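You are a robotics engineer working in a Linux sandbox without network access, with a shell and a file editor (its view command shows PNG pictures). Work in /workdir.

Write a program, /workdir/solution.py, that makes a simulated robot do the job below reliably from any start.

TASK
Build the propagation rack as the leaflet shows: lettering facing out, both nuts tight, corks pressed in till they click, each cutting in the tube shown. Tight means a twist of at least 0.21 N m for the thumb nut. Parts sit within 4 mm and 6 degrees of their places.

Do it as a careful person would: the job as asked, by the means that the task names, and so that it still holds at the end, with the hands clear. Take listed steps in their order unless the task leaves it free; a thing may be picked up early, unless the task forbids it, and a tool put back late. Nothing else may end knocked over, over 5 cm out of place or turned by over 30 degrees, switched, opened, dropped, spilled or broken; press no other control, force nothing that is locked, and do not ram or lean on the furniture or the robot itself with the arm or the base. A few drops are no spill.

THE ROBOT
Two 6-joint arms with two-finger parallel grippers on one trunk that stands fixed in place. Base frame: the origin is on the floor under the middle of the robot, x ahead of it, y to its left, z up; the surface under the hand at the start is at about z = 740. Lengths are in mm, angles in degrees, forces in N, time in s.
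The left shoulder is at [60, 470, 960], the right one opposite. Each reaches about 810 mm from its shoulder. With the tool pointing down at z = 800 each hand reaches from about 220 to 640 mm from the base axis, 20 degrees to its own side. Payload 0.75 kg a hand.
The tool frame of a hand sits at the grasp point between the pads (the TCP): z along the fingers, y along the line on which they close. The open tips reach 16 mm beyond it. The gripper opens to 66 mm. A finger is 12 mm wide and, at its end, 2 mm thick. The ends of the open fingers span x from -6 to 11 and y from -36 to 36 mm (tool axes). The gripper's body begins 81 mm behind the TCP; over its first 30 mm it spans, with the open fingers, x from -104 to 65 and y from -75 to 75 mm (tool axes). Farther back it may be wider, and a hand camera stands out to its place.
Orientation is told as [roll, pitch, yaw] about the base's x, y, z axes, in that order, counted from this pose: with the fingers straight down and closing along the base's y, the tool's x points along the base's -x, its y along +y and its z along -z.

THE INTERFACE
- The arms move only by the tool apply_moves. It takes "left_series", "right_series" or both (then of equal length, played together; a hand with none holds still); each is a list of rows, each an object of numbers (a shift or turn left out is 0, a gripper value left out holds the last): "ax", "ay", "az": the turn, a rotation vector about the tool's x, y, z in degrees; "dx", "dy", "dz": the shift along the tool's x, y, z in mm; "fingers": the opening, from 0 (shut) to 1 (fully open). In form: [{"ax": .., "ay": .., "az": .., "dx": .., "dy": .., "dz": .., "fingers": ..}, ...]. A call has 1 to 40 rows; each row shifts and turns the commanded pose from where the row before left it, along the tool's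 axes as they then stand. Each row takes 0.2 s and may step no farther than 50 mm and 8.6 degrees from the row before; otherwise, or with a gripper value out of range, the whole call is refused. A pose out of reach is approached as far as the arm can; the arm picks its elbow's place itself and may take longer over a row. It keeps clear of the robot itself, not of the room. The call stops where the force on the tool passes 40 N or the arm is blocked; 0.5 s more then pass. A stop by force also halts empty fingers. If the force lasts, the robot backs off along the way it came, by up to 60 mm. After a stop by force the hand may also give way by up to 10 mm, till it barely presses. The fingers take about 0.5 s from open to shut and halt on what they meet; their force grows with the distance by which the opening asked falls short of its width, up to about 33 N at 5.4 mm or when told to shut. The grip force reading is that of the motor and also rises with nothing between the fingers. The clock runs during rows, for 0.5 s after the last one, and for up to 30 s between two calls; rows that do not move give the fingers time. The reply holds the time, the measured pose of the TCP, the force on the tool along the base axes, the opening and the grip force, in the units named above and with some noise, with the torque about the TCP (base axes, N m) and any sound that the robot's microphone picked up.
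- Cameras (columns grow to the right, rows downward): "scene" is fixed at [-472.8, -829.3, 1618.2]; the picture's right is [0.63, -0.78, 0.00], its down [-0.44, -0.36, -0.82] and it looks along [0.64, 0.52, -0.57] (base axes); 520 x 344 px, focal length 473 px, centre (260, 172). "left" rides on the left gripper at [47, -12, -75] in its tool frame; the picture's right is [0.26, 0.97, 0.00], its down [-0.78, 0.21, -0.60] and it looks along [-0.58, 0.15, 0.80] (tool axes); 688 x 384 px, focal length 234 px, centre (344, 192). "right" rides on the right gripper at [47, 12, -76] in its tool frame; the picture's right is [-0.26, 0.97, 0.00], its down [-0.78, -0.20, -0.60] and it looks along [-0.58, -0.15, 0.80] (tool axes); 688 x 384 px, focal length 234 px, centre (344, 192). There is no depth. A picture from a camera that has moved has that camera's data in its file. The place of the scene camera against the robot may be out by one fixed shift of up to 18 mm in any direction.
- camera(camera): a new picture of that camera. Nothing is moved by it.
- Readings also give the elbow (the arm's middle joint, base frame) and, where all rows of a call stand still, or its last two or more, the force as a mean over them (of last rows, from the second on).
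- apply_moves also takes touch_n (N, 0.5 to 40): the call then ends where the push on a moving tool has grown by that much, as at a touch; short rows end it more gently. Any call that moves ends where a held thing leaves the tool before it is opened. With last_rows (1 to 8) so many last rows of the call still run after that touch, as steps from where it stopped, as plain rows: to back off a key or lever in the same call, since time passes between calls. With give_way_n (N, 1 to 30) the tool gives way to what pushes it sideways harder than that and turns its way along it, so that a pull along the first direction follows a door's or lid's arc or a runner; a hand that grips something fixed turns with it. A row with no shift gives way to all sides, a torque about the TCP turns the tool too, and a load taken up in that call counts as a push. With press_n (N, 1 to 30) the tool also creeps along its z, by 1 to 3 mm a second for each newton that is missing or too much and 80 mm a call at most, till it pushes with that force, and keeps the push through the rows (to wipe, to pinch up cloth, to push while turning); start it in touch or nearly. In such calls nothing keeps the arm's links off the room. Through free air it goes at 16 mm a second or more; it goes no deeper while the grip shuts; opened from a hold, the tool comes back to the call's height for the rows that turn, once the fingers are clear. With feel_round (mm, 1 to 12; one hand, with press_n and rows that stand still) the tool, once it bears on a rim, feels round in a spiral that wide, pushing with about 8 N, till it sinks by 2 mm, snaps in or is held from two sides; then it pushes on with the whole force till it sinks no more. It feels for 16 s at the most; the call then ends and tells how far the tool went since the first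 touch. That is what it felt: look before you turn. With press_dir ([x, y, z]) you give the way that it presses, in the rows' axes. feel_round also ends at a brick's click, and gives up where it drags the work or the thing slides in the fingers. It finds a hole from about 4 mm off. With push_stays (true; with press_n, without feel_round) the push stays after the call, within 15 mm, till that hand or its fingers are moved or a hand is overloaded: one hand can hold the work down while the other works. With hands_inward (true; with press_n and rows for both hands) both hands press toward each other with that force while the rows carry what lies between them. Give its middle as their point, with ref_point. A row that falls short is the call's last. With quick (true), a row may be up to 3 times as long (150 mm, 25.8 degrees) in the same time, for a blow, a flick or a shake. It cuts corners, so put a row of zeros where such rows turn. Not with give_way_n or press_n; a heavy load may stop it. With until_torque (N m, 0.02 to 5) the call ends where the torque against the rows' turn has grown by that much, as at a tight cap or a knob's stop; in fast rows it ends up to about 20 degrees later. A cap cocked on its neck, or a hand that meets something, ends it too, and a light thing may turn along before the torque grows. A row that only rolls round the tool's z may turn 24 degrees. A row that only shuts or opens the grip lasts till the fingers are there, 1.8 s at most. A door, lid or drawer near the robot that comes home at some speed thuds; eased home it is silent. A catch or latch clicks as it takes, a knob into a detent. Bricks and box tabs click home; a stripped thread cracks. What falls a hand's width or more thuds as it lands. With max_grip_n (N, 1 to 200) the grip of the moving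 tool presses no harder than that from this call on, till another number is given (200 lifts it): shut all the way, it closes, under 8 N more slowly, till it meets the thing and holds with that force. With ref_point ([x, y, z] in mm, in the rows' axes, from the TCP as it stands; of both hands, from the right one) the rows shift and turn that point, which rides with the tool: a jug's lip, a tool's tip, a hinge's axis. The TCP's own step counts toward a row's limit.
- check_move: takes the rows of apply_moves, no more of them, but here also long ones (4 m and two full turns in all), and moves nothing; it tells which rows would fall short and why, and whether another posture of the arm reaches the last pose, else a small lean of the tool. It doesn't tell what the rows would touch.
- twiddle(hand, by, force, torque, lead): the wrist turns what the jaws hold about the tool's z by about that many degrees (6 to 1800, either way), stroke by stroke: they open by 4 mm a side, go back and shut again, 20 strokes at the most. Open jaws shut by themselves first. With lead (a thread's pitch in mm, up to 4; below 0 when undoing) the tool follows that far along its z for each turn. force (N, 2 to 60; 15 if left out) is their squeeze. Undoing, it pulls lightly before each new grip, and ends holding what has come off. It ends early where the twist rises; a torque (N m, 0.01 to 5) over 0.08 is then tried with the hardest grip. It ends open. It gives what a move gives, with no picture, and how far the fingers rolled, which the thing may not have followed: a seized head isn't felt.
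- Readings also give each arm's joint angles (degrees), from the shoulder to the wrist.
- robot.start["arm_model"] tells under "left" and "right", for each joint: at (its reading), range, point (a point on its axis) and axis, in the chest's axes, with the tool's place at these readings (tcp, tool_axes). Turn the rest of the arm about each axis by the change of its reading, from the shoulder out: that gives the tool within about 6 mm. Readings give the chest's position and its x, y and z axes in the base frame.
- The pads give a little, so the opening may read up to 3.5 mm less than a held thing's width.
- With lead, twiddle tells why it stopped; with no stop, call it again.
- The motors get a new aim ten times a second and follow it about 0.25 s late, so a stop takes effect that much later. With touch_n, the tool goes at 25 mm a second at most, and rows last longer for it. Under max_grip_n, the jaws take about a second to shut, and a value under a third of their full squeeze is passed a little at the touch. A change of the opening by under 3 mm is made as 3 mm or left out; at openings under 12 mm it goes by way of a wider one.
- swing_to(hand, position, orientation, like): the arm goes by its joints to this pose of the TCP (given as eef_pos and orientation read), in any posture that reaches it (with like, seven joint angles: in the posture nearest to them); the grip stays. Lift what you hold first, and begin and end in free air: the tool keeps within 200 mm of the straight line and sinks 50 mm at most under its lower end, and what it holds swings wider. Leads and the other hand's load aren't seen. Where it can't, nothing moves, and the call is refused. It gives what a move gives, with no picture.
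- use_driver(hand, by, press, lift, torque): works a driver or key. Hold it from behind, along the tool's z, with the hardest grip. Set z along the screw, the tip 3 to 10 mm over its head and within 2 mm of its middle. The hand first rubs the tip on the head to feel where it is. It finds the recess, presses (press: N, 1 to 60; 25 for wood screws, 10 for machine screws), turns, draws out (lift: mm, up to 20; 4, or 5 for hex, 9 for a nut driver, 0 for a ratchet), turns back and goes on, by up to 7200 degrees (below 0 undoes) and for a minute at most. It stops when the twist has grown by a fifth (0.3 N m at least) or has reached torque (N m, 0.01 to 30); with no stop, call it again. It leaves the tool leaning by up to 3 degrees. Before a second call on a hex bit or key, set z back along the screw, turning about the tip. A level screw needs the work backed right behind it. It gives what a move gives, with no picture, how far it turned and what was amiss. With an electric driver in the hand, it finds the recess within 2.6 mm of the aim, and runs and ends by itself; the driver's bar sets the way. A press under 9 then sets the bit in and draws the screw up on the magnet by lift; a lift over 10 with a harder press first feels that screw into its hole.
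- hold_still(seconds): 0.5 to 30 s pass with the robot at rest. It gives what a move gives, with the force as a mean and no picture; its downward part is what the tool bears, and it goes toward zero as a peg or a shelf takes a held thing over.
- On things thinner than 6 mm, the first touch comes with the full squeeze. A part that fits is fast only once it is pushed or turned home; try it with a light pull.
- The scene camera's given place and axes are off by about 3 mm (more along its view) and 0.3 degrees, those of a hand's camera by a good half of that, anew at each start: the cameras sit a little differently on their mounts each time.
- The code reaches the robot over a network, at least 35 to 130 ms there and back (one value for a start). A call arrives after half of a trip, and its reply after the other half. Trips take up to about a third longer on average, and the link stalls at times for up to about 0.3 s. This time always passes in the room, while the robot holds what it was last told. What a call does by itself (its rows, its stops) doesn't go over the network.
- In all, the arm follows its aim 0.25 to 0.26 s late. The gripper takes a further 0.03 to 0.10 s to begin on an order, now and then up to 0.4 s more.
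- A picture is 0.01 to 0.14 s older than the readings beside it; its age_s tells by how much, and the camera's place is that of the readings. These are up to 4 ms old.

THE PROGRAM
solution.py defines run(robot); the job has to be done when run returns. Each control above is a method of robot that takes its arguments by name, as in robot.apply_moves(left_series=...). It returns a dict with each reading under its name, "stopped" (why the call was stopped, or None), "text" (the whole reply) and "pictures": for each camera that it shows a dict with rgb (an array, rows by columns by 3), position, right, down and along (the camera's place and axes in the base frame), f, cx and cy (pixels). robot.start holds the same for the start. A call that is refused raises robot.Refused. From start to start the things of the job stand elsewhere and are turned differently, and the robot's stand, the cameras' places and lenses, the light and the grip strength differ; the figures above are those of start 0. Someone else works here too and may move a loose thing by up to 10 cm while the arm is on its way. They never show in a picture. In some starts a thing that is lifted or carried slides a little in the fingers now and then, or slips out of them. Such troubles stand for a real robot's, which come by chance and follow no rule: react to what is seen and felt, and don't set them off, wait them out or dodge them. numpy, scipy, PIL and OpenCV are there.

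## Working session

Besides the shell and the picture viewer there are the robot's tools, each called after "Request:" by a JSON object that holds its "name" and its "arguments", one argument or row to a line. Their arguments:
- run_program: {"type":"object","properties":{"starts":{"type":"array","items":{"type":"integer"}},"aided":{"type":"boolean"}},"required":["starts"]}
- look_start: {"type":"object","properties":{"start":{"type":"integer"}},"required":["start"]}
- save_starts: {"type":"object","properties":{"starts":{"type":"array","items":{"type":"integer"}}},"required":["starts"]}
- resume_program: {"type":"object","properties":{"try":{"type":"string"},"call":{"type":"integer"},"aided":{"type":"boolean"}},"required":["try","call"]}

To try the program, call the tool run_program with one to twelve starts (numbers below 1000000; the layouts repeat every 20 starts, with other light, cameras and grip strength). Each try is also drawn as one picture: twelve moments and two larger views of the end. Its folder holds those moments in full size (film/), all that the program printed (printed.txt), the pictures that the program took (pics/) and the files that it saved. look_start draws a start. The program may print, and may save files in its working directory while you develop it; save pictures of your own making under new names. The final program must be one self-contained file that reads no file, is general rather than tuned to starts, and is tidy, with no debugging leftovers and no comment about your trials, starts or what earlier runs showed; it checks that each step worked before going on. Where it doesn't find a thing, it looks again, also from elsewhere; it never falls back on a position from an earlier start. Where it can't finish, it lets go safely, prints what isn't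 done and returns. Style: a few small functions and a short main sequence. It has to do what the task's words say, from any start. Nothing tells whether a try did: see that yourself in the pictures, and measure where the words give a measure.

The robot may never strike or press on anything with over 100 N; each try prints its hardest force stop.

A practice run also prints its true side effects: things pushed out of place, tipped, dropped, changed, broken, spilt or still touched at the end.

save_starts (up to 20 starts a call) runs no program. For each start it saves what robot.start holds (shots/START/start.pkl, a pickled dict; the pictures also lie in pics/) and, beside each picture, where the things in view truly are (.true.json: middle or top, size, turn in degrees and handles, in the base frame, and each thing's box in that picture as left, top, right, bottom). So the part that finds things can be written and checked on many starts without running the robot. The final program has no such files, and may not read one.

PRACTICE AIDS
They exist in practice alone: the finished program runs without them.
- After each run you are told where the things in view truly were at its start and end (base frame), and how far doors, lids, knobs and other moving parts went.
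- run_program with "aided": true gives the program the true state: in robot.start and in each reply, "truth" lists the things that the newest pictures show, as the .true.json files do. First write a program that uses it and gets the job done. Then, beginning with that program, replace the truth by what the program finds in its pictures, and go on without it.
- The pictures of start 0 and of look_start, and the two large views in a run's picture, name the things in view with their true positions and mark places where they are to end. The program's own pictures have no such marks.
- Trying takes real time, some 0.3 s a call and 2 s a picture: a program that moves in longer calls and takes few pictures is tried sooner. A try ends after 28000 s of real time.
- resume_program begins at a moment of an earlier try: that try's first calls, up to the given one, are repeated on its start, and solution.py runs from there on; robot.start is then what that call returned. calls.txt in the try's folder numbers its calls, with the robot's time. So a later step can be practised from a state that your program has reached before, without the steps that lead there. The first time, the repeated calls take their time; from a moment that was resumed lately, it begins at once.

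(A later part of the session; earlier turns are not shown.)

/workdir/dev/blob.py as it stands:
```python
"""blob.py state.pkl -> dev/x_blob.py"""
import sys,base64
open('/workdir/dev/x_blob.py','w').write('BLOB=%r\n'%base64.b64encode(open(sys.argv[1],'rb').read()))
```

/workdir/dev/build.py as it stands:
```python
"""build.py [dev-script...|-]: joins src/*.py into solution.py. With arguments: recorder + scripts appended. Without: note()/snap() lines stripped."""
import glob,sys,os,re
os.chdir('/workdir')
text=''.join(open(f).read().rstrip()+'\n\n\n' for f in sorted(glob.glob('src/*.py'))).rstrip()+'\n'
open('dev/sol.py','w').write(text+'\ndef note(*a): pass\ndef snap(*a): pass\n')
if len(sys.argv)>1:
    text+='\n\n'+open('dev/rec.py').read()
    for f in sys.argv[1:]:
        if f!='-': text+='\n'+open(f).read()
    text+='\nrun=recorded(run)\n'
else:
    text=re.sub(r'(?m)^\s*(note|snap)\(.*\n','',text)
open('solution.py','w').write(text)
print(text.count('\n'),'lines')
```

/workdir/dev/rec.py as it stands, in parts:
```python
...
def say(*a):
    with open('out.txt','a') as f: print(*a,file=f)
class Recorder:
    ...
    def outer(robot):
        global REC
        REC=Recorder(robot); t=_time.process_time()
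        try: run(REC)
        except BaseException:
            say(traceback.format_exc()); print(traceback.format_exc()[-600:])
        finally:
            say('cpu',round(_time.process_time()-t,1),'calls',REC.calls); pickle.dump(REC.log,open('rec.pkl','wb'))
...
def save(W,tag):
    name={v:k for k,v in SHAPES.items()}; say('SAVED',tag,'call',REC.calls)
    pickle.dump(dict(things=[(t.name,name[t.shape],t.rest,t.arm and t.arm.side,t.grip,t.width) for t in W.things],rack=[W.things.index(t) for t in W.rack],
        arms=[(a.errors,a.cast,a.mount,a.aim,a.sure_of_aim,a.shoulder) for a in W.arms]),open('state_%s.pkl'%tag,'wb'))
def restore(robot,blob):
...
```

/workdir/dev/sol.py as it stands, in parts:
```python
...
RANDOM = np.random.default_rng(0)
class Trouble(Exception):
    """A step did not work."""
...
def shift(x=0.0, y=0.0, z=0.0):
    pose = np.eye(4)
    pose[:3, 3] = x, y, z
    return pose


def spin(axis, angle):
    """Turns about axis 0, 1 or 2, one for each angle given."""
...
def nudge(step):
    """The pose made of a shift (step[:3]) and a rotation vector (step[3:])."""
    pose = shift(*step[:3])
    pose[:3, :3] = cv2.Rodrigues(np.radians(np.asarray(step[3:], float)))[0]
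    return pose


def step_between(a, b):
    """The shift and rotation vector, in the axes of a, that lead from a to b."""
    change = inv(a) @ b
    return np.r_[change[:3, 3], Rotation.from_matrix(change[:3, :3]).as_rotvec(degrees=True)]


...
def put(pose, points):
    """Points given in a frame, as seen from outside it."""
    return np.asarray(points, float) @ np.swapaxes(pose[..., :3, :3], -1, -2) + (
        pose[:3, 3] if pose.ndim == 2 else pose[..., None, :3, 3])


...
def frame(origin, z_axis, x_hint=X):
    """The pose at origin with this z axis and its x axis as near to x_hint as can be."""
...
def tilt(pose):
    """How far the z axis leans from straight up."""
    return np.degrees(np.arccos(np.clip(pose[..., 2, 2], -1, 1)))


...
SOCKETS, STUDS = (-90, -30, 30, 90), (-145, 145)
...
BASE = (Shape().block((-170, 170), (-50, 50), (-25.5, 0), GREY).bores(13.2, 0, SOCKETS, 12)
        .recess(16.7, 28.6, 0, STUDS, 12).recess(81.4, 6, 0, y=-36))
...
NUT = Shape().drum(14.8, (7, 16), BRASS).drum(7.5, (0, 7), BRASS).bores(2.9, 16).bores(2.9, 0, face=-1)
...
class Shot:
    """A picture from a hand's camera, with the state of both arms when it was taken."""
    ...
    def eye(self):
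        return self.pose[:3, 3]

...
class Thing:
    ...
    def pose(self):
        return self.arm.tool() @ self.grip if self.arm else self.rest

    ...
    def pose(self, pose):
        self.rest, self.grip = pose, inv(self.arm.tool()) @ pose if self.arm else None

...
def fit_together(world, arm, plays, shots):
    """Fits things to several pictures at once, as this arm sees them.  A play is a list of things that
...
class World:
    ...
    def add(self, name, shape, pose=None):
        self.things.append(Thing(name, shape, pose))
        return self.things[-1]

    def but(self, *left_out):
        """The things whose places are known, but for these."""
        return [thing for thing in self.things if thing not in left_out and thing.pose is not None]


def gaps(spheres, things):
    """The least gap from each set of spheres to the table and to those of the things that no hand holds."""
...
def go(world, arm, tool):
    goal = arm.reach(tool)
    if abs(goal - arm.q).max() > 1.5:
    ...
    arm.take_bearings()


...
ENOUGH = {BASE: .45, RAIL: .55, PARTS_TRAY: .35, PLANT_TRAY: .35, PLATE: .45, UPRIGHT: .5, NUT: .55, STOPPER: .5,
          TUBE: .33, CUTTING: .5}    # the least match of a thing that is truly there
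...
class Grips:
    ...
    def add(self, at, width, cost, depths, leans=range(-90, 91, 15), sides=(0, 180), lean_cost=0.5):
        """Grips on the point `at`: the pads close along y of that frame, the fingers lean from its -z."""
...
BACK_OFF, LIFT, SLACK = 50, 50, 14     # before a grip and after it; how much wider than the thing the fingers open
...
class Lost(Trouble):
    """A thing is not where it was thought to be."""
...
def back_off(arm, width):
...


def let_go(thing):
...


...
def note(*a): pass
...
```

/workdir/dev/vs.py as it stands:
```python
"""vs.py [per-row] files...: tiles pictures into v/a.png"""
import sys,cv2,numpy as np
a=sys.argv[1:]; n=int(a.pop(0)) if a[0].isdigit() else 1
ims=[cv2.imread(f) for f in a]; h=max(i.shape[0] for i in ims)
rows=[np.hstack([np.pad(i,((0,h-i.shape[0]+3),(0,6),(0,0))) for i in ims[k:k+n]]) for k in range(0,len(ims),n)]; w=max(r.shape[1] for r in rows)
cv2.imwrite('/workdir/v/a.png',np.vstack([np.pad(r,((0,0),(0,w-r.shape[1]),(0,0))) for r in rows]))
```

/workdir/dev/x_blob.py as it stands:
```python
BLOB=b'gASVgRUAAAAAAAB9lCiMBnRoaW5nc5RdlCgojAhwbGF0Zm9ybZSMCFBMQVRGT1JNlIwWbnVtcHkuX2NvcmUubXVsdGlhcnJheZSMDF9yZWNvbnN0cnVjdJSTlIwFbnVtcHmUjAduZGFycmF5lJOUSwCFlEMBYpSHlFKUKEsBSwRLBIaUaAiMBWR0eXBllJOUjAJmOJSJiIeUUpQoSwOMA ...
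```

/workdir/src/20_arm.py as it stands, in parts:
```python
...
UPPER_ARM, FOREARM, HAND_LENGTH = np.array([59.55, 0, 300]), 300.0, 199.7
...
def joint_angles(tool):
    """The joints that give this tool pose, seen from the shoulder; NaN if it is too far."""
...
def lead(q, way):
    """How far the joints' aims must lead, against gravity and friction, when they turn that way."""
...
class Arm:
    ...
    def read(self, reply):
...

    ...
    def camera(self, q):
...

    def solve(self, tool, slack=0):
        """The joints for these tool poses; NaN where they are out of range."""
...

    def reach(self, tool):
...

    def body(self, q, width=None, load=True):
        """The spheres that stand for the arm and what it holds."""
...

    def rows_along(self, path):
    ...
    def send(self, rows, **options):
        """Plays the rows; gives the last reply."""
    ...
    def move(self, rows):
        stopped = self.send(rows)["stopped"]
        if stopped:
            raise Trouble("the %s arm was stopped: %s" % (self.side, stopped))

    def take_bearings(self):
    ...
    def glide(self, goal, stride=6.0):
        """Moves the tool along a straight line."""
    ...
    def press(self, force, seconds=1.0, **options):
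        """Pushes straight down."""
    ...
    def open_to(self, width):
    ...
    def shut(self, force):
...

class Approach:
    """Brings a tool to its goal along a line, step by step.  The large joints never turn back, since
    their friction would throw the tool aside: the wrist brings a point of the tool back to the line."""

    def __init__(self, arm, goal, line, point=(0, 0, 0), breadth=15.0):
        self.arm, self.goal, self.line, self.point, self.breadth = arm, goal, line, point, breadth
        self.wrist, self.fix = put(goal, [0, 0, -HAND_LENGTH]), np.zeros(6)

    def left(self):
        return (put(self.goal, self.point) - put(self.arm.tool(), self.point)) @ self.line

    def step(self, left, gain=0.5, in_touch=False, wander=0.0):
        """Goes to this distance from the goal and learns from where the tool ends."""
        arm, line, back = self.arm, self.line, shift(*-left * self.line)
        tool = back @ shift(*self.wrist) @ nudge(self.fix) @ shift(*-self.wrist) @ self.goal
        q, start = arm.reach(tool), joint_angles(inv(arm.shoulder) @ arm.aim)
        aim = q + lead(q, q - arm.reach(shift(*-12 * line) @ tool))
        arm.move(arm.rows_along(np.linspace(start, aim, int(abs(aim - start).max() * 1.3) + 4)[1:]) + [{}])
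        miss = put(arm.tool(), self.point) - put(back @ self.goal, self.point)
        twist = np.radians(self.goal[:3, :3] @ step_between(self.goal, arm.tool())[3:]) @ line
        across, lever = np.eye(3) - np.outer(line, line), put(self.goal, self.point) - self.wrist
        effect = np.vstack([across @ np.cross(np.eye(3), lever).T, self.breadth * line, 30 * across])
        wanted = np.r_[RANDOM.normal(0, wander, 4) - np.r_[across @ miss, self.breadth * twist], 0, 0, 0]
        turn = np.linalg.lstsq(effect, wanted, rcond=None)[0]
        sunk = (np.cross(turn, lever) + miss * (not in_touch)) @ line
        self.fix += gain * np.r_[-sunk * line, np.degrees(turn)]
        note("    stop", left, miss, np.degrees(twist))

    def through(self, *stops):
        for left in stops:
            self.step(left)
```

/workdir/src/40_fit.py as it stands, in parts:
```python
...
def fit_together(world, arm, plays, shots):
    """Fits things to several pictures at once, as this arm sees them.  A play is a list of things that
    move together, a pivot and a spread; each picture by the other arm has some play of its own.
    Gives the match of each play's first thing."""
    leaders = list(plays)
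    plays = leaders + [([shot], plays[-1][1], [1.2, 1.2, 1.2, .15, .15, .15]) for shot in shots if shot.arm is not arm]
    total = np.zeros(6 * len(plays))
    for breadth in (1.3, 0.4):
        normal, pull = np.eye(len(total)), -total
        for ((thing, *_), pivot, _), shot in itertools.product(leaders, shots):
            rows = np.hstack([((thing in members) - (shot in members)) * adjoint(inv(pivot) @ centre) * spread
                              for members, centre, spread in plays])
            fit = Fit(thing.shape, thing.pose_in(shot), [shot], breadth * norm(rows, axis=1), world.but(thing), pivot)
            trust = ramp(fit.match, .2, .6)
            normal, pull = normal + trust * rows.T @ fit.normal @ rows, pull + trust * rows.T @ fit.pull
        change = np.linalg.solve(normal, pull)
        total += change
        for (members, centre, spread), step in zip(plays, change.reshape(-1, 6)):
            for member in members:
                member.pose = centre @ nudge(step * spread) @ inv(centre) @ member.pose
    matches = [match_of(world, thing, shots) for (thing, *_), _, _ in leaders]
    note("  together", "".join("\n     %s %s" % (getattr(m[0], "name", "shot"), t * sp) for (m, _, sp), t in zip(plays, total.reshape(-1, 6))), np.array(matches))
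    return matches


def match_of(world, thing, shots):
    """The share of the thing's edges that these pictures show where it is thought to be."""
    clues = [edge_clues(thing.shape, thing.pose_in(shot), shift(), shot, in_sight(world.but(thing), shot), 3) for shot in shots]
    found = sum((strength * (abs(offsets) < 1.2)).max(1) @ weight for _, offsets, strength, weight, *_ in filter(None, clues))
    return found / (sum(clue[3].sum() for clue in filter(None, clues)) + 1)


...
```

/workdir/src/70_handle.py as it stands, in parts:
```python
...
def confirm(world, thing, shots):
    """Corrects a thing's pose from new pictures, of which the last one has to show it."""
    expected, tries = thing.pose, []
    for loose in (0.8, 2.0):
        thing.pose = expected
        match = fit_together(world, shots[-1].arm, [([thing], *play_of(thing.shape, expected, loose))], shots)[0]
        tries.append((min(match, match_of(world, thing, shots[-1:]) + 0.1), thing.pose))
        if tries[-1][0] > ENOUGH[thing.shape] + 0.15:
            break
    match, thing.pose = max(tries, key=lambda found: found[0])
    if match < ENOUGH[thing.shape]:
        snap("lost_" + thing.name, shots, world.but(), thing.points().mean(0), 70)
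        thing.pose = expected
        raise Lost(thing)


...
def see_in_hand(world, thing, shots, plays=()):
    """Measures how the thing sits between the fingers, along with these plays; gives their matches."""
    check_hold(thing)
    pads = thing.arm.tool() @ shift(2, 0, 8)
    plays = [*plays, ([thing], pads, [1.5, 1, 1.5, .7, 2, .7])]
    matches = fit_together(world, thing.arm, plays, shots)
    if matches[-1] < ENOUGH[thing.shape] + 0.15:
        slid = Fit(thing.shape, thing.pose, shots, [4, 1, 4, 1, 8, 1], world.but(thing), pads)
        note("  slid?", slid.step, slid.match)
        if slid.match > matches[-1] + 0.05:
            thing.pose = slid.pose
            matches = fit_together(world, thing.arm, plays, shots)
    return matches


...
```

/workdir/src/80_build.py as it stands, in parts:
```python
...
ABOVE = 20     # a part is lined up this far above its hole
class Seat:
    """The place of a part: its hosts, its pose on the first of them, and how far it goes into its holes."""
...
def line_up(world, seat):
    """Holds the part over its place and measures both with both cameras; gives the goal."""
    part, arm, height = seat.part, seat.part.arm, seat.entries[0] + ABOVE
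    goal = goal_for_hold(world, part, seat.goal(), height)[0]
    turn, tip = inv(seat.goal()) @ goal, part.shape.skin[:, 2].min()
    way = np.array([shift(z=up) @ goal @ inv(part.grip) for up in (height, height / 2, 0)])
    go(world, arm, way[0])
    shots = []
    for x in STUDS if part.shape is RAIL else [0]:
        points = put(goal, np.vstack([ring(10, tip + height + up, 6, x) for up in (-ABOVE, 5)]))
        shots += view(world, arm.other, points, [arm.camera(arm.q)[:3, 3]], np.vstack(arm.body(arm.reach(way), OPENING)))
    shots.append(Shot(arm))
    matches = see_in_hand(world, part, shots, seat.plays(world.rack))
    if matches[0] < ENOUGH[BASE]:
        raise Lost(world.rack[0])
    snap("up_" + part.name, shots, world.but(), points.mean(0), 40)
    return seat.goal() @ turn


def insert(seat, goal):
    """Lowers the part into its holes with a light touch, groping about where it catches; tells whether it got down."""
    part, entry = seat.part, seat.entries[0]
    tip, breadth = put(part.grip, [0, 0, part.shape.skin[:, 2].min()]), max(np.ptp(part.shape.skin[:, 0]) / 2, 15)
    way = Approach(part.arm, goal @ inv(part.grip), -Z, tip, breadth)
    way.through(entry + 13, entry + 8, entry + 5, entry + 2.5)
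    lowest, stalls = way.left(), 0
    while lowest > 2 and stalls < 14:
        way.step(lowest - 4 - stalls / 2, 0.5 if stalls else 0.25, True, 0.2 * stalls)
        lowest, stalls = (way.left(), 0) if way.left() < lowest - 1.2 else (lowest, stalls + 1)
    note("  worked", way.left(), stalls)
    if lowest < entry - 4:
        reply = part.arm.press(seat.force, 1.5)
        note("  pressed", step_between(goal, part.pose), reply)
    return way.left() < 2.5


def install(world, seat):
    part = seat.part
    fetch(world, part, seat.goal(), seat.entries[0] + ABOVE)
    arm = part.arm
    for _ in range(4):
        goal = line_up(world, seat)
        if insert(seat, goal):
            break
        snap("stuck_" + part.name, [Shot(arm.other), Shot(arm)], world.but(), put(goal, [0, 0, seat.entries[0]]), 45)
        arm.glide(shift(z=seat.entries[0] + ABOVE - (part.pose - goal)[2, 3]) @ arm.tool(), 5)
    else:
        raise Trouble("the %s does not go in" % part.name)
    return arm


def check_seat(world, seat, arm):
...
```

```bash
cd /workdir; export OMP_NUM_THREADS=1 OPENBLAS_NUM_THREADS=1
python3 - <<'E'
import re
p='/workdir/src/20_arm.py'; s=open(p).read()
i=s.index('class Approach')
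s=s[:i]+'''class Approach:
    """Brings a tool to its goal along a line, step by step.  The large joints never turn back, since
    their friction would throw the tool aside: the wrist brings a point of the tool back to the line."""

    def __init__(self, arm, goal, line, point=(0, 0, 0), breadth=15.0):
        self.arm, self.goal, self.line, self.point, self.breadth = arm, goal, line, point, breadth
        self.fix = np.zeros(6)      # a step about the wrist that makes up for what has been seen to go amiss

    def left(self):
        return (put(self.goal, self.point) - put(self.arm.tool(), self.point)) @ self.line

    def aim_for(self, tool, source):
        """The joints' aims that bring the tool to this pose, coming along the line from near the source."""
        wrist = shift(*put(tool, [0, 0, -HAND_LENGTH]))
        fix = wrist @ nudge(self.fix) @ inv(wrist)
        q = self.arm.reach(fix @ tool)
        return q + lead(q, q - self.arm.reach(shift(*-12 * self.line) @ fix @ source))

    def step(self, left, gain=0.5, in_touch=False, wander=0.0):
        """Goes to this distance from the goal and learns from where the tool ends."""
        arm, line, tool = self.arm, self.line, shift(*-left * self.line) @ self.goal
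        start, aim = joint_angles(inv(arm.shoulder) @ arm.aim), self.aim_for(tool, tool)
        arm.move(arm.rows_along(np.linspace(start, aim, int(abs(aim - start).max() * 1.3) + 4)[1:]) + [{}])
        miss = put(arm.tool(), self.point) - put(tool, self.point)
        twist = np.radians(tool[:3, :3] @ step_between(tool, arm.tool())[3:]) @ line
        across, lever = np.eye(3) - np.outer(line, line), tool[:3, :3] @ np.add(self.point, [0, 0, HAND_LENGTH])
        effect = np.vstack([across @ np.cross(np.eye(3), lever).T, self.breadth * line, 30 * across])
        wanted = np.r_[RANDOM.normal(0, wander, 4) - np.r_[across @ miss, self.breadth * twist], 0, 0, 0]
        turn = np.linalg.lstsq(effect, wanted, rcond=None)[0]
        sunk = (np.cross(turn, lever) + miss * (not in_touch)) @ line
        self.fix += gain * np.r_[-sunk * line, np.degrees(turn)]
        note("    stop", left, miss, np.degrees(twist))

    def through(self, *stops):
        for left in stops:
            self.step(left)
'''
s=s.replace('''        stopped = self.send(rows)["stopped"]
        if stopped:
            raise Trouble("the %s arm was stopped: %s" % (self.side, stopped))
''','''        reply = self.send(rows)
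        if reply["stopped"]:
            raise Trouble("the %s arm was stopped: %s" % (self.side, reply["stopped"]))
        return reply
''')
open(p,'w').write(s)
E
cat > src/85_nuts.py <<'E'
# ---------------------------------------------------------------- tightening a nut

PITCH, ARC_STEP = 1.0, 4
TIGHT = 0.24     # N m of twist on top of what a freely running nut takes


def arcs(world, arm, nut, tool):
    """The stretches of a clockwise way round the nut, begun at this tool pose, that the arm can follow."""
    axis = frame(nut.pose[:3, 3], Z)
    tools = axis @ spin(2, -np.arange(0, 720, ARC_STEP)) @ inv(axis) @ tool
    q = arm.solve(tools, -4) + 0 * arm.solve(shift(z=ABOVE) @ tools)
    good = np.isfinite(q[:, 0]) & (abs(np.diff(q[:, 5], prepend=q[0, 5])) < 30)
    if good.any():
        good[good] = gaps(arm.body(q[good], 44, load=False), world.but(nut)) > 2
    return [tools[stretch] for stretch in ndimage.find_objects(ndimage.label(good)[0])]


def best_arc(world, arm, nut):
    """The longest stroke for which the hand leans least."""
    head, found = frame(put(nut.pose, [0, 0, 11.5]), Z), []
    for lean in (0, 12, -12, 20, -20, 28, -28, 36, -36):
        found += arcs(world, arm, nut, head @ spin(1, 180 - lean) @ shift(-1, 0, -11))
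        if found and max(map(len, found)) * ARC_STEP > 110 - abs(lean):
            return max(found, key=len)
    raise Trouble("the %s arm has no room to turn the nut" % arm.side)


def turn_along(way, tools, start, end):
    """Follows a part of the arc; gives the twist that the wrist then bears."""
    arm = way.arm
    stops = np.linspace(start, end, int(np.ceil((end - start) / 1.5)) + 1).round().astype(int)[1:]
    path = [way.aim_for(tools[i], tools[max(i - 5, 0)]) for i in stops]
    reply = arm.move(arm.rows_along(path) + [{}])
    twist = np.dot(reply[arm.side + "_torque"], arm.read_pose[:3, 2]) / -arm.tool()[2, 2]
    note("    turn", end, twist, arm.width, arm.tool()[:3, 3] - tools[end][:3, 3])
    return twist


def stroke(way, tools, twists, free):
    """Turns the nut along the arc, the more gently the more it resists; tells whether it is tight."""
    at = 0
    while at < len(tools) - 1:
        rises = np.array(twists[-7:] or [0]) - np.median(twists[:12] or [0])
        if rises[-2:].mean() > TIGHT or rises.min() > TIGHT - 0.07:
            return True
        count = 20 if free else 1 if rises[-1] > 0.09 else 4
        start, at = at, min(at + count, len(tools) - 1)
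        twists.append(turn_along(way, tools, start, at))
    return False


def tighten(world, seat, arm):
    nut, twists = seat.part, []
    for _ in range(50):
        go(world, arm, shift(z=ABOVE) @ best_arc(world, arm, nut)[0])
        plays = seat.plays(world.rack) + [([nut], nut.pose, [.5, .5, .7, .3, .3, 0])]
        if fit_together(world, arm, plays, [Shot(arm)])[-1] < ENOUGH[NUT]:
            raise Lost(nut)
        tools, height = best_arc(world, arm, nut), put(inv(seat.hosts[0].pose), nut.pose[:3, 3])[2] - 72
        way = Approach(arm, tools[0], -Z, (0, 0, 11))
        way.through(12, 6, 2, 0)
        arm.shut(200)
        note("stroke", len(tools) * ARC_STEP, "lean", tilt(tools[0] @ spin(0, 180)), "height", height, arm.width)
        if not 26 < arm.width < 32:
            back_off(arm, 30)
            raise Lost(nut)
        tight = stroke(way, tools, twists, height > 3.2 * PITCH)
        arm.open_to(30 + SLACK)
        arm.glide(shift(z=ABOVE) @ arm.tool())
        nut.pose = shift(z=-PITCH * len(tools) * ARC_STEP / 360 * (height > 0)) @ nut.pose
        if tight:
            return
    raise Trouble("the nut does not get tight")
E
python3 - <<'E'
p='/workdir/src/80_build.py'; s=open(p).read()
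i=s.index('def insert'); j=s.index('def install')
s=s[:i]+'''def grope(way, depth, patience):
    """Goes down to this distance from the goal with a light touch, feeling about where the part catches."""
    lowest, stalls = way.left(), 0
    while lowest > depth and stalls < patience:
        way.step(lowest - 4 - stalls / 2, 0.5 if stalls else 0.25, True, 0.2 * stalls)
        lowest, stalls = (way.left(), 0) if way.left() < lowest - 1.2 else (lowest, stalls + 1)
    note("  worked", way.left(), stalls)
    return way.left()


def insert(seat, goal):
    """Lowers the part into its holes; tells whether it got down."""
    part = seat.part
    tip, breadth = put(part.grip, [0, 0, part.shape.skin[:, 2].min()]), max(np.ptp(part.shape.skin[:, 0]) / 2, 15)
    way = Approach(part.arm, goal @ inv(part.grip), -Z, tip, breadth)
    for entry, below in zip(seat.entries, [*seat.entries[1:], None]):
        way.through(*np.arange(way.left() - 12, entry + 18, -12), entry + 13, entry + 8, entry + 5, entry + 2.5)
        if part.shape is NUT:
            return start_thread(way, part)
        if grope(way, 2 if below is None else entry - 10, 14) > entry - 4:
            return False
    if seat.force:
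        reply = part.arm.press(seat.force, 1.5)
        note("  pressed", step_between(goal, part.pose), reply)
    return way.left() < 2.5


'''+s[j:]
s=s.replace("def insert(seat, goal):","def insert(world, seat, goal):").replace("insert(seat, goal):\n            break","insert(world, seat, goal):\n            break").replace("start_thread(way, part)","start_thread(world, way, part)")
open(p,'w').write(s)
p='/workdir/src/85_nuts.py'; s=open(p).read()
s=s.replace('''def stroke(''','''def start_thread(world, way, nut):
    """Sets the nut on the tip of its stud and gives it a first turn; tells whether it sits there."""
    if not -2.5 < grope(way, 0.3, 4) < 2.5:
        return False
    start = shift(z=-2) @ way.goal
    for tools in arcs(world, nut.arm, nut, start)[:1]:
        if np.allclose(tools[0], start):
            turn_along(way, tools, 0, min(len(tools) - 1, 40))
    return True


def stroke(''')
open(p,'w').write(s)
E
python3 dev/blob.py runs/020_start7/state_5.pkl; cat > dev/x_2.py <<'E'
def truth(*names):
    T={}
    for c in('left','right','scene'):
        for t in REC.camera(camera=c).get('truth',[]):
            if any(n in t['name'] for n in names) and t['centre'][2]>800: T[tuple(t['centre'])]=(t['name'],t['centre'],t['yaw'],t['tilt'])
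    say('TRUTH',list(T.values()))
def run(robot):
    W=restore(robot,BLOB); N=lambda n:[t for t in W.things if t.name==n]; base=N('base')[0]
    ups=sorted(N('upright'),key=lambda t:-t.pose[1,3])
    for nut,up in zip(N('nut'),ups):
        seat=Seat(nut,[up],(0,0,79),[3],0)
        arm=install(W,seat); let_go(nut); check_seat(W,seat,arm); truth('nut','upright'); save(W,'n%d'%len(W.rack))
        tighten(W,seat,arm); truth('nut','upright','rail'); save(W,'%d'%len(W.rack))
E
python3 dev/build.py dev/x_blob.py dev/x_2.py
```

```text
1648 lines
```

Request:
{"name": "resume_program", "arguments": {
  "try": "020_start7",
  "call": 266,
  "aided": true
}}

```text
start 7: the program ran to its end; ended at 503 s after 23 calls; force stops 0; side effects: pr nut0 is still touched; picture: runs/024_start7/film.png
truly, at the start (base frame, mm): rack base middle [397.0, -58.0, 753.0], turned -93.0 degrees; rack rail middle [271.0, -88.0, 746.0], turned -85.0 degrees; name plate middle [285.0, 255.0, 770.0], turned -90.0 degrees; rack upright middle [445.0, 305.0, 798.0], turned -90.0 degrees; rack upright middle [445.0, 205.0, 798.0], turned -90.0 degrees; rooting tube middle [279.0, -320.0, 804.0], turned -88.0 degrees; green cutting middle [403.0, -427.0, 845.0], turned -88.0 degrees; rooting tube middle [281.0, -376.0, 804.0], turned -88.0 degrees; pink cutting middle [399.0, -315.0, 845.0], turned -88.0 degrees; rooting tube middle [283.0, -432.0, 804.0], turned -88.0 degrees; white cutting middle [405.0, -483.0, 845.0], turned -88.0 degrees; rooting tube middle [286.0, -488.0, 804.0], turned -88.0 degrees; purple cutting middle [401.0, -371.0, 845.0], turned -88.0 degrees; thumb nut middle [380.0, 262.0, 757.0], turned 93.0 degrees; thumb nut middle [393.0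, 182.0, 757.0], turned -102.0 degrees; bored cork middle [335.0, 336.0, 760.0], turned -90.0 degrees
truly, at the end (base frame, mm): rack base middle [397.0, -58.0, 753.0], turned -93.0 degrees; rack rail middle [408.0, -58.0, 833.0], turned -93.0 degrees; rack upright middle [416.0, 86.0, 800.0], turned -93.0 degrees; rack upright middle [402.0, -204.0, 800.0], turned -92.0 degrees; rooting tube middle [279.0, -320.0, 804.0], turned -88.0 degrees; green cutting middle [403.0, -427.0, 845.0], turned -88.0 degrees; rooting tube middle [281.0, -376.0, 804.0], turned -88.0 degrees; pink cutting middle [399.0, -315.0, 845.0], turned -88.0 degrees; rooting tube middle [283.0, -432.0, 804.0], turned -88.0 degrees; white cutting middle [405.0, -483.0, 845.0], turned -88.0 degrees; rooting tube middle [286.0, -488.0, 804.0], turned -88.0 degrees; purple cutting middle [401.0, -371.0, 845.0], turned -88.0 degrees; thumb nut middle [414.0, 83.0, 874.0], turned -153.0 degrees; thumb nut middle [393.0, 182.0, 757.0], turned -102.0 degrees; bored cork middle [335.0, 336.0, 760.0], turned -90.0 degrees; bored cork middle [335.0, 282.0, 760.0], turned -90.0 degrees
Traceback (most recent call last):
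  File "solution.py", line 1591, in outer
    try: run(REC)
         ~~~^^^^^
  File "solution.py", line 1645, in run
    arm=install(W,seat); let_go(nut); check_seat(W,seat,arm); truth('nut','upright'); save(W,'n%d'%len(W.rack))
  File "solution.py", line 1461, in install
    goal = line_up(world, seat)
  File "solution.py", line 1424, in line_up
    raise Lost(world.rack[0])
<run_path>.Lost: the base is not where it was
```

```bash
cd /workdir; grep -v "^     \|^    stop\|together" runs/024_start7/out.txt | awk '/^    turn/{printf "%s:%s ",$2,$3; next}{print}' | cut -c1-600
```

```text
  plan nut 2.12 inf
take nut left lean 0.97 width 30.0
  shut [-0.95  1.34  0.32  0.01 -0.23  0.05] 28.4
Traceback (most recent call last):
  File "solution.py", line 1591, in outer
    try: run(REC)
  File "solution.py", line 1645, in run
    arm=install(W,seat); let_go(nut); check_seat(W,seat,arm); truth('nut','upright'); save(W,'n%d'%len(W.rack))
  File "solution.py", line 1461, in install
    goal = line_up(world, seat)
  File "solution.py", line 1424, in line_up
    raise Lost(world.rack[0])
<run_path>.Lost: the base is not where it was

cpu 2.8 calls 23
```

```bash
cd /workdir; grep -A7 "together" runs/024_start7/out.txt | tail -12 | cut -c1-200;  for s in 7 20; do grep -o "\] \[[0-9. ]*\]$" runs/020_start$s/out.txt | tr '\n' ' '; echo; done; ls runs/024_start7/pics; python3 dev/vs.py 2 $(ls runs/024_start7/pics/*.png | tail -2)
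```

```text
    stop 10 [-0.43 -0.05 -1.19] -0.04
    stop 4 [ 1.97 -1.4   0.87] 0.05
    stop 0 [ 1.58 -0.46 -0.29] 0.05
--
  together 
     base [-0.43 -0.39 -0.59 -0.01 -0.02 -0.01]
     rail [-0.15 -0.29 -0.04 -0.12 -0.06  0.02]
     upright [ 0.09  0.23 -0.02 -0.15  0.11  0.12]
     nut [ 0.36 -0.02 -0.54  0.05  1.51 -0.  ]
     shot [-0.33  0.63  1.3   0.04 -0.    0.01] [0.25 0.78 0.75 0.71]
Traceback (most recent call last):
  File "solution.py", line 1591, in outer
] [0.79] ] [0.78 0.58] ] [0.78 0.61] ] [0.86] ] [0.76 0.75] ] [0.73 0.73] ] [0.71] ] [0.81] ] [0.82] ] [0.55 0.87] ] [0.54 0.87] ] [0.84] ] [0.71 0.76 0.84 0.77] ] [0.46 0.52 0.82 0.82] 
] [0.61] ] [0.68 0.73] ] [0.6  0.88] ] [0.81] ] [0.72 0.72] ] [0.7  0.78] ] [0.8] ] [0.55] ] [0.7] ] [0.77 0.75] ] [0.77 0.83] ] [0.82] ] [0.65 0.78 0.72 0.78] ] [0.73 0.43 0.83 0.79] 
309_right.json
309_right.png
315_left.json
315_left.png
319_left.json
319_left.png
332_right.json
332_right.png
334_left.json
334_left.png
```

View /workdir/v/a.png

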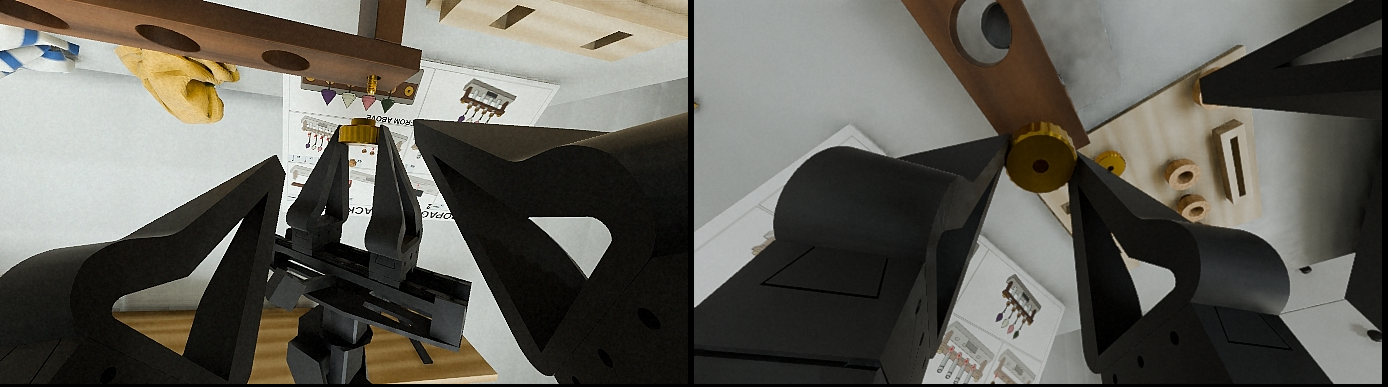

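```bash
cd /workdir; export OMP_NUM_THREADS=1 OPENBLAS_NUM_THREADS=1; python3 - <<'E'
def sub(f,*pairs):
    p='/workdir/src/'+f; s=open(p).read()
    for a,b in zip(pairs[::2],pairs[1::2]):
        assert a in s,(f,a); s=s.replace(a,b)
    open(p,'w').write(s)
sub('40_fit.py','''    Gives the match of each play's first thing."""''','''    Gives the evidence for each play's first thing."""''',
'matches = [match_of(world, thing, shots) for (thing, *_), _, _ in leaders]','matches = [evidence(world, thing, shots) for (thing, *_), _, _ in leaders]',
'''def match_of(world, thing, shots):
    """The share of the thing's edges that these pictures show where it is thought to be."""''','''def evidence(world, thing, shots):
    """By how much the share of the thing's edges that these pictures show in their places is enough."""''',
'''filter(None, clues)) + 1)
''','''filter(None, clues)) + 1) - ENOUGH[thing.shape]
''')
sub('70_handle.py','match_of(world, thing, shots[-1:])','evidence(world, thing, shots[-1:])','tries[-1][0] > ENOUGH[thing.shape] + 0.15','tries[-1][0] > 0.15','if match < ENOUGH[thing.shape]:','if match < 0:',
'matches[-1] < ENOUGH[thing.shape] + 0.15','matches[-1] < 0.15','slid.match > matches[-1] + 0.05','slid.match - ENOUGH[thing.shape] > matches[-1] + 0.05')
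sub('80_build.py','if matches[0] < ENOUGH[BASE]:','if max(matches[:-1]) < 0.05:')
sub('85_nuts.py','[-1] < ENOUGH[NUT]','[-1] < 0')
E
cat > dev/sub.py <<'E'
def sub(f,*pairs):
    p='/workdir/src/'+f; s=open(p).read()
    for a,b in zip(pairs[::2],pairs[1::2]):
        assert a in s,(f,a); s=s.replace(a,b)
    open(p,'w').write(s)
E
cat > dev/o.sh <<'E'
#!/bin/bash
# o.sh run : condensed log
grep -v "^     \|^    stop\|together" /workdir/runs/$1/out.txt | awk '/^    turn/{printf "%s:%s ",$2,$3; next}{print}' | cut -c1-${2:-400}
E
chmod +x dev/o.sh; python3 dev/build.py dev/x_blob.py dev/x_2.py
```

```text
1648 lines
```

Request:
{"name": "resume_program", "arguments": {
  "try": "020_start7",
  "call": 266,
  "aided": true
}}

```text
start 7: the program ran to its end; ended at 838 s after 204 calls; force stops 0; side effects: pr nut0 is still touched; picture: runs/025_start7/film.png
truly, at the start (base frame, mm): rack base middle [397.0, -58.0, 753.0], turned -93.0 degrees; rack rail middle [271.0, -88.0, 746.0], turned -85.0 degrees; name plate middle [285.0, 255.0, 770.0], turned -90.0 degrees; rack upright middle [445.0, 305.0, 798.0], turned -90.0 degrees; rack upright middle [445.0, 205.0, 798.0], turned -90.0 degrees; rooting tube middle [279.0, -320.0, 804.0], turned -88.0 degrees; green cutting middle [403.0, -427.0, 845.0], turned -88.0 degrees; rooting tube middle [281.0, -376.0, 804.0], turned -88.0 degrees; pink cutting middle [399.0, -315.0, 845.0], turned -88.0 degrees; rooting tube middle [283.0, -432.0, 804.0], turned -88.0 degrees; white cutting middle [405.0, -483.0, 845.0], turned -88.0 degrees; rooting tube middle [286.0, -488.0, 804.0], turned -88.0 degrees; purple cutting middle [401.0, -371.0, 845.0], turned -88.0 degrees; thumb nut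 middle [380.0, 262.0, 757.0], turned 93.0 degrees; thumb nut middle [393.0, 182.0, 757.0], turned -102.0 degrees; bored cork middle [335.0, 336.0, 760.0], turned -90.0 degrees
truly, at the end (base frame, mm): rack base middle [398.0, -59.0, 753.0], turned -93.0 degrees; rack rail middle [421.0, -60.0, 835.0], turned -93.0 degrees; name plate middle [362.0, -58.0, 772.0], turned -93.0 degrees; rack upright middle [424.0, 85.0, 803.0], turned -95.0 degrees; rack upright middle [408.0, -205.0, 803.0], turned -93.0 degrees; rooting tube middle [279.0, -320.0, 804.0], turned -88.0 degrees; green cutting middle [403.0, -427.0, 845.0], turned -88.0 degrees; rooting tube middle [281.0, -376.0, 804.0], turned -88.0 degrees; pink cutting middle [399.0, -315.0, 845.0], turned -88.0 degrees; rooting tube middle [283.0, -432.0, 804.0], turned -88.0 degrees; white cutting middle [405.0, -483.0, 845.0], turned -88.0 degrees; rooting tube middle [286.0, -488.0, 804.0], turned -88.0 degrees; purple cutting middle [401.0, -371.0, 845.0], turned -88.0 degrees; thumb nut middle [430.0, 84.0, 849.0], turned -178.0 degrees; thumb nut middle [393.0, 182.0, 757.0], turned -102.0 degrees; bored cork middle [335.0, 336.0, 760.0], turned -90.0 degrees
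", line 1559, in tighten
    tight = stroke(way, tools, twists, height > 3.2 * PITCH)
  File "solution.py", line 1540, in stroke
    twists.append(turn_along(way, tools, start, at))
                  ~~~~~~~~~~^^^^^^^^^^^^^^^^^^^^^^^
  File "solution.py", line 1514, in turn_along
    reply = arm.move(arm.rows_along(path) + [{}])
  File "solution.py", line 414, in move
    raise Trouble("the %s arm was stopped: %s" % (self.side, reply["stopped"]))
<run_path>.Trouble: the left arm was stopped: stopped in row 3 (left hand): the held thing left the tool; the commanded pose is now the measured one
```

```bash
cd /workdir; dev/o.sh 025_start7
```

```text
  plan nut 2.12 inf
take nut left lean 0.86 width 30.0
  shut [-0.73  0.06  0.03  0.37 -0.02  0.16] 28.4
  slid? [-0.02 -0.01  0.07 -0.14  0.56  0.  ] 0.69
  worked -1.49 0
40:-0.08 SEATED nut [-0.08 -0.75 -1.36 -0.15  0.05  5.33]
TRUTH [('thumb nut', [415.0, 86.0, 853.0], 47.0, 0)]
SAVED n6 call 39
stroke 328 lean 0.0 height 5.64 29.0
20:-0.14 40:-0.1 60:-0.12 80:-0.09 81:-0.06 stroke 328 lean 0.0 height 4.83 29.0
20:-0.11 40:-0.15 60:-0.18 80:-0.14 81:-0.1 stroke 328 lean 0.0 height 3.9 28.6
20:-0.13 40:-0.13 60:-0.16 80:-0.15 81:-0.15 stroke 328 lean 0.0 height 3.03 28.4
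4:-0.09 8:-0.15 12:-0.11 16:-0.15 20:-0.09 24:-0.12 28:-0.12 32:-0.13 36:-0.14 40:-0.16 44:-0.15 48:-0.13 52:-0.12 56:-0.12 60:-0.14 64:-0.15 68:-0.11 72:-0.14 76:-0.11 80:-0.14 81:-0.1 stroke 328 lean 0.0 height 2.15 28.8
4:-0.11 8:-0.13 12:-0.18 16:-0.12 20:-0.1 24:-0.11 28:-0.11 32:-0.12 36:-0.14 40:-0.13 44:-0.14 48:-0.13 52:-0.14 56:-0.14 60:-0.13 64:-0.18 68:-0.19 72:-0.15 76:-0.11 80:-0.15 81:-0.13 stroke 328 lean 0.0 height 1.22 29.0
4:-0.1 8:-0.14 12:-0.08 16:-0.11 20:-0.09 24:-0.15 28:-0.17 32:-0.14 36:-0.1 40:-0.07 44:-0.13 48:-0.11 52:-0.1 56:-0.1 60:-0.07 64:-0.12 68:-0.07 72:-0.11 76:-0.12 80:-0.14 81:-0.11 stroke 328 lean 0.0 height 0.5 29.0
4:-0.09 8:-0.12 12:-0.17 16:-0.22 20:-0.4 24:-0.6 28:-0.33 32:-0.19 36:-0.27 40:-0.21 44:-0.09 Traceback (most recent call last):
  File "solution.py", line 1591, in outer
    try: run(REC)
  File "solution.py", line 1646, in run
    tighten(W,seat,arm); truth('nut','upright','rail'); save(W,'%d'%len(W.rack))
    ~~~~~~~^^^^^^^^^^^^
  File "solution.py", line 1559, in tighten
    tight = stroke(way, tools, twists, height > 3.2 * PITCH)
  File "solution.py", line 1540, in stroke
    twists.append(turn_along(way, tools, start, at))
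  File "solution.py", line 1514, in turn_along
    reply = arm.move(arm.rows_along(path) + [{}])
  File "solution.py", line 414, in move
    raise Trouble("the %s arm was stopped: %s" % (self.side, reply["stopped"]))
<run_path>.Trouble: the left arm was stopped: stopped in row 3 (left hand): the held thing left the tool; the commanded pose is now the measured one

cpu 4.9 calls 204
```

```bash
cd /workdir; export OMP_NUM_THREADS=1 OPENBLAS_NUM_THREADS=1; cd dev; python3 - <<'E'
from sub import sub
sub('85_nuts.py',"/ -arm.tool()[2, 2]","/ arm.tool()[2, 2]",
"while at < len(tools) - 1:","while at < len(tools) - 1 and way.arm.width > 27.3:",
"twists[-7:]","twists[-5:]","free):","free):")
E
cd ..; cat >> dev/x_2.py <<'E'
    rail=N('rail')[0]
    for x,t in zip(SOCKETS,N('tube')):
        seat=Seat(t,[base],(x,12,-13),[85,13],0)
        arm=install(W,seat); let_go(t); check_seat(W,seat,arm); truth('tube'); save(W,'%d'%len(W.rack))
E
python3 dev/build.py dev/x_blob.py dev/x_2.py
```

```text
1652 lines
```

Request:
{"name": "resume_program", "arguments": {
  "try": "020_start7",
  "call": 266,
  "aided": true
}}

```text
start 7: the program ran to its end; ended at 967 s after 258 calls; force stops 0; side effects: none; picture: runs/026_start7/film.png
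truly, at the start (base frame, mm): rack base middle [397.0, -58.0, 753.0], turned -93.0 degrees; rack rail middle [271.0, -88.0, 746.0], turned -85.0 degrees; name plate middle [285.0, 255.0, 770.0], turned -90.0 degrees; rack upright middle [445.0, 305.0, 798.0], turned -90.0 degrees; rack upright middle [445.0, 205.0, 798.0], turned -90.0 degrees; rooting tube middle [279.0, -320.0, 804.0], turned -88.0 degrees; green cutting middle [403.0, -427.0, 845.0], turned -88.0 degrees; rooting tube middle [281.0, -376.0, 804.0], turned -88.0 degrees; pink cutting middle [399.0, -315.0, 845.0], turned -88.0 degrees; rooting tube middle [283.0, -432.0, 804.0], turned -88.0 degrees; white cutting middle [405.0, -483.0, 845.0], turned -88.0 degrees; rooting tube middle [286.0, -488.0, 804.0], turned -88.0 degrees; purple cutting middle [401.0, -371.0, 845.0], turned -88.0 degrees; thumb nut middle [380.0, 262.0, 757.0], turned 93.0 degrees; thumb nut middle [393.0, 182.0, 757.0], turned -102.0 degrees; bored cork middle [335.0, 336.0, 760.0], turned -90.0 degrees
truly, at the end (base frame, mm): rack base middle [397.0, -58.0, 753.0], turned -93.0 degrees; rack rail middle [409.0, -59.0, 833.0], turned -92.0 degrees; name plate middle [361.0, -57.0, 772.0], turned -93.0 degrees; rack upright middle [415.0, 86.0, 800.0], turned -95.0 degrees; rack upright middle [402.0, -203.0, 800.0], turned -94.0 degrees; rooting tube middle [279.0, -320.0, 804.0], turned -88.0 degrees; green cutting middle [403.0, -427.0, 845.0], turned -88.0 degrees; rooting tube middle [281.0, -376.0, 804.0], turned -88.0 degrees; pink cutting middle [399.0, -315.0, 845.0], turned -88.0 degrees; rooting tube middle [283.0, -432.0, 804.0], turned -88.0 degrees; white cutting middle [405.0, -483.0, 845.0],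 turned -88.0 degrees; rooting tube middle [286.0, -488.0, 804.0], turned -88.0 degrees; purple cutting middle [401.0, -371.0, 845.0], turned -88.0 degrees; thumb nut middle [415.0, 86.0, 847.0], turned -166.0 degrees; thumb nut middle [402.0, -203.0, 853.0], turned -68.0 degrees; bored cork middle [335.0, 336.0, 760.0], turned -90.0 degrees
Traceback (most recent call last):
  File "solution.py", line 1591, in outer
    try: run(REC)
         ~~~^^^^^
  File "solution.py", line 1646, in run
    tighten(W,seat,arm); truth('nut','upright','rail'); save(W,'%d'%len(W.rack))
    ~~~~~~~^^^^^^^^^^^^
  File "solution.py", line 1550, in tighten
    raise Lost(nut)
<run_path>.Lost: the nut is not where it was
```

```bash
cd /workdir; dev/o.sh 026_start7
```

```text
  plan nut 2.12 inf
take nut left lean 0.59 width 30.0
  shut [-1.79  1.59 -0.27  0.02 -0.48  0.04] 28.4
  worked -1.34 0
40:0.09 SEATED nut [-0.13 -0.52 -1.25 -0.15  0.11  5.34]
TRUTH [('rack upright', [402.0, -203.0, 801.0], -92.0, 0), ('thumb nut', [415.0, 86.0, 853.0], 47.0, 0)]
SAVED n6 call 39
stroke 328 lean 0.0 height 5.72 29.0
20:0.11 40:0.11 60:0.12 80:0.11 81:0.08 stroke 328 lean 0.0 height 4.9 29.0
20:0.13 40:0.17 60:0.11 80:0.13 81:0.09 stroke 328 lean 0.0 height 4.0 28.4
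20:0.1 40:0.14 60:0.14 80:0.1 81:0.11 stroke 328 lean 0.0 height 3.24 28.4
20:0.12 40:0.15 60:0.1 80:0.17 81:0.17 stroke 328 lean 0.0 height 2.33 28.8
4:0.1 8:0.14 12:0.13 16:0.14 20:0.15 24:0.12 28:0.1 32:0.18 36:0.14 40:0.09 44:0.16 48:0.15 52:0.11 56:0.14 60:0.11 64:0.14 68:0.12 72:0.12 76:0.17 80:0.18 81:0.13 stroke 328 lean 0.0 height 1.48 29.0
4:0.1 8:0.13 12:0.14 16:0.11 20:0.14 24:0.16 28:0.11 32:0.1 36:0.12 40:0.14 44:0.12 48:0.16 52:0.18 56:0.14 60:0.15 64:0.16 68:0.14 72:0.12 76:0.16 80:0.16 81:0.18 stroke 328 lean 0.0 height 0.7 28.8
4:0.18 8:0.13 12:0.12 16:0.23 17:0.24 18:0.24 19:0.33 20:0.37 21:0.45 TRUTH [('rack rail', [409.0, -59.0, 833.0], -93.0, 0), ('thumb nut', [415.0, 86.0, 847.0], -166.0, 0)]
SAVED 6 call 190
  plan nut 6.82 3.96
take nut left lean 4.06 width 30.0
  shut [-0.94 -1.42  0.72  0.21  0.59 -0.16] 28.4
  slid? [-0.17  0.14  0.33  0.14 -2.37  0.01] 0.56
  down [-1.19 -0.01 -0.83  0.57  0.07  0.13]
  plan nut 1.76 inf
take nut right lean 1.18 width 30.0
  shut [-1.26  0.35 -0.9  -0.74 -0.08  0.18] 29.0
  slid? [ 0.02  0.02 -0.06  0.13  0.36 -0.  ] 0.66
  worked -1.46 0
20:0.17 SEATED nut [ 0.28  0.34 -1.58 -0.26 -0.06 -4.14]
TRUTH [('thumb nut', [415.0, 86.0, 847.0], -166.0, 0), ('thumb nut', [402.0, -203.0, 853.0], -68.0, 0)]
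SAVED n7 call 254
Traceback (most recent call last):
  File "solution.py", line 1591, in outer
    try: run(REC)
  File "solution.py", line 1646, in run
    tighten(W,seat,arm); truth('nut','upright','rail'); save(W,'%d'%len(W.rack))
    ~~~~~~~^^^^^^^^^^^^
  File "solution.py", line 1550, in tighten
    raise Lost(nut)
<run_path>.Lost: the nut is not where it was

cpu 10.5 calls 258
```

```bash
cd /workdir; export OMP_NUM_THREADS=1 OPENBLAS_NUM_THREADS=1; grep -A5 together runs/026_start7/out.txt | grep -o "\] \[[-0-9. ]*\]$" | tr '\n' ' '; ls runs/026_start7/snap; f=$(ls runs/026_start7/pics/*.png | tail -1); python3 - <<E
import cv2
im=cv2.imread('$f'); cv2.imwrite('v/b.png',cv2.resize(im[40:260,190:520],None,fx=2,fy=2,interpolation=cv2.INTER_CUBIC))
E
python3 dev/vs.py 2 runs/026_start7/snap/00[5-9]* v/b.png
```

```text
] [0.3] ] [-0.06  0.05  0.28  0.19] ] [0.13 0.15 0.13 0.21] ] [ 0.22  0.08 -0.15  0.26] ] [ 0.21  0.16 -0.02  0.26] ] [ 0.2   0.15 -0.06  0.23] ] [0.19 0.14 0.   0.23] ] [ 0.18  0.09 -0.19  0.2 ] ] [ 0.26  0.16 -0.19  0.23] ] [ 0.21  0.07 -0.22  0.25] ] [0.07] ] [0.15] ] [-0.] ] [0.19] ] [-0.1   0.25  0.33  0.1 ] ] [0.09 0.21 0.3  0.02] ] [ 0.26  0.15 -0.01 -0.08] 001_take_nut.png
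002_up_nut.png
003_seated_nut.png
004_take_nut.png
005_take_nut.png
006_up_nut.png
007_seated_nut.png
```

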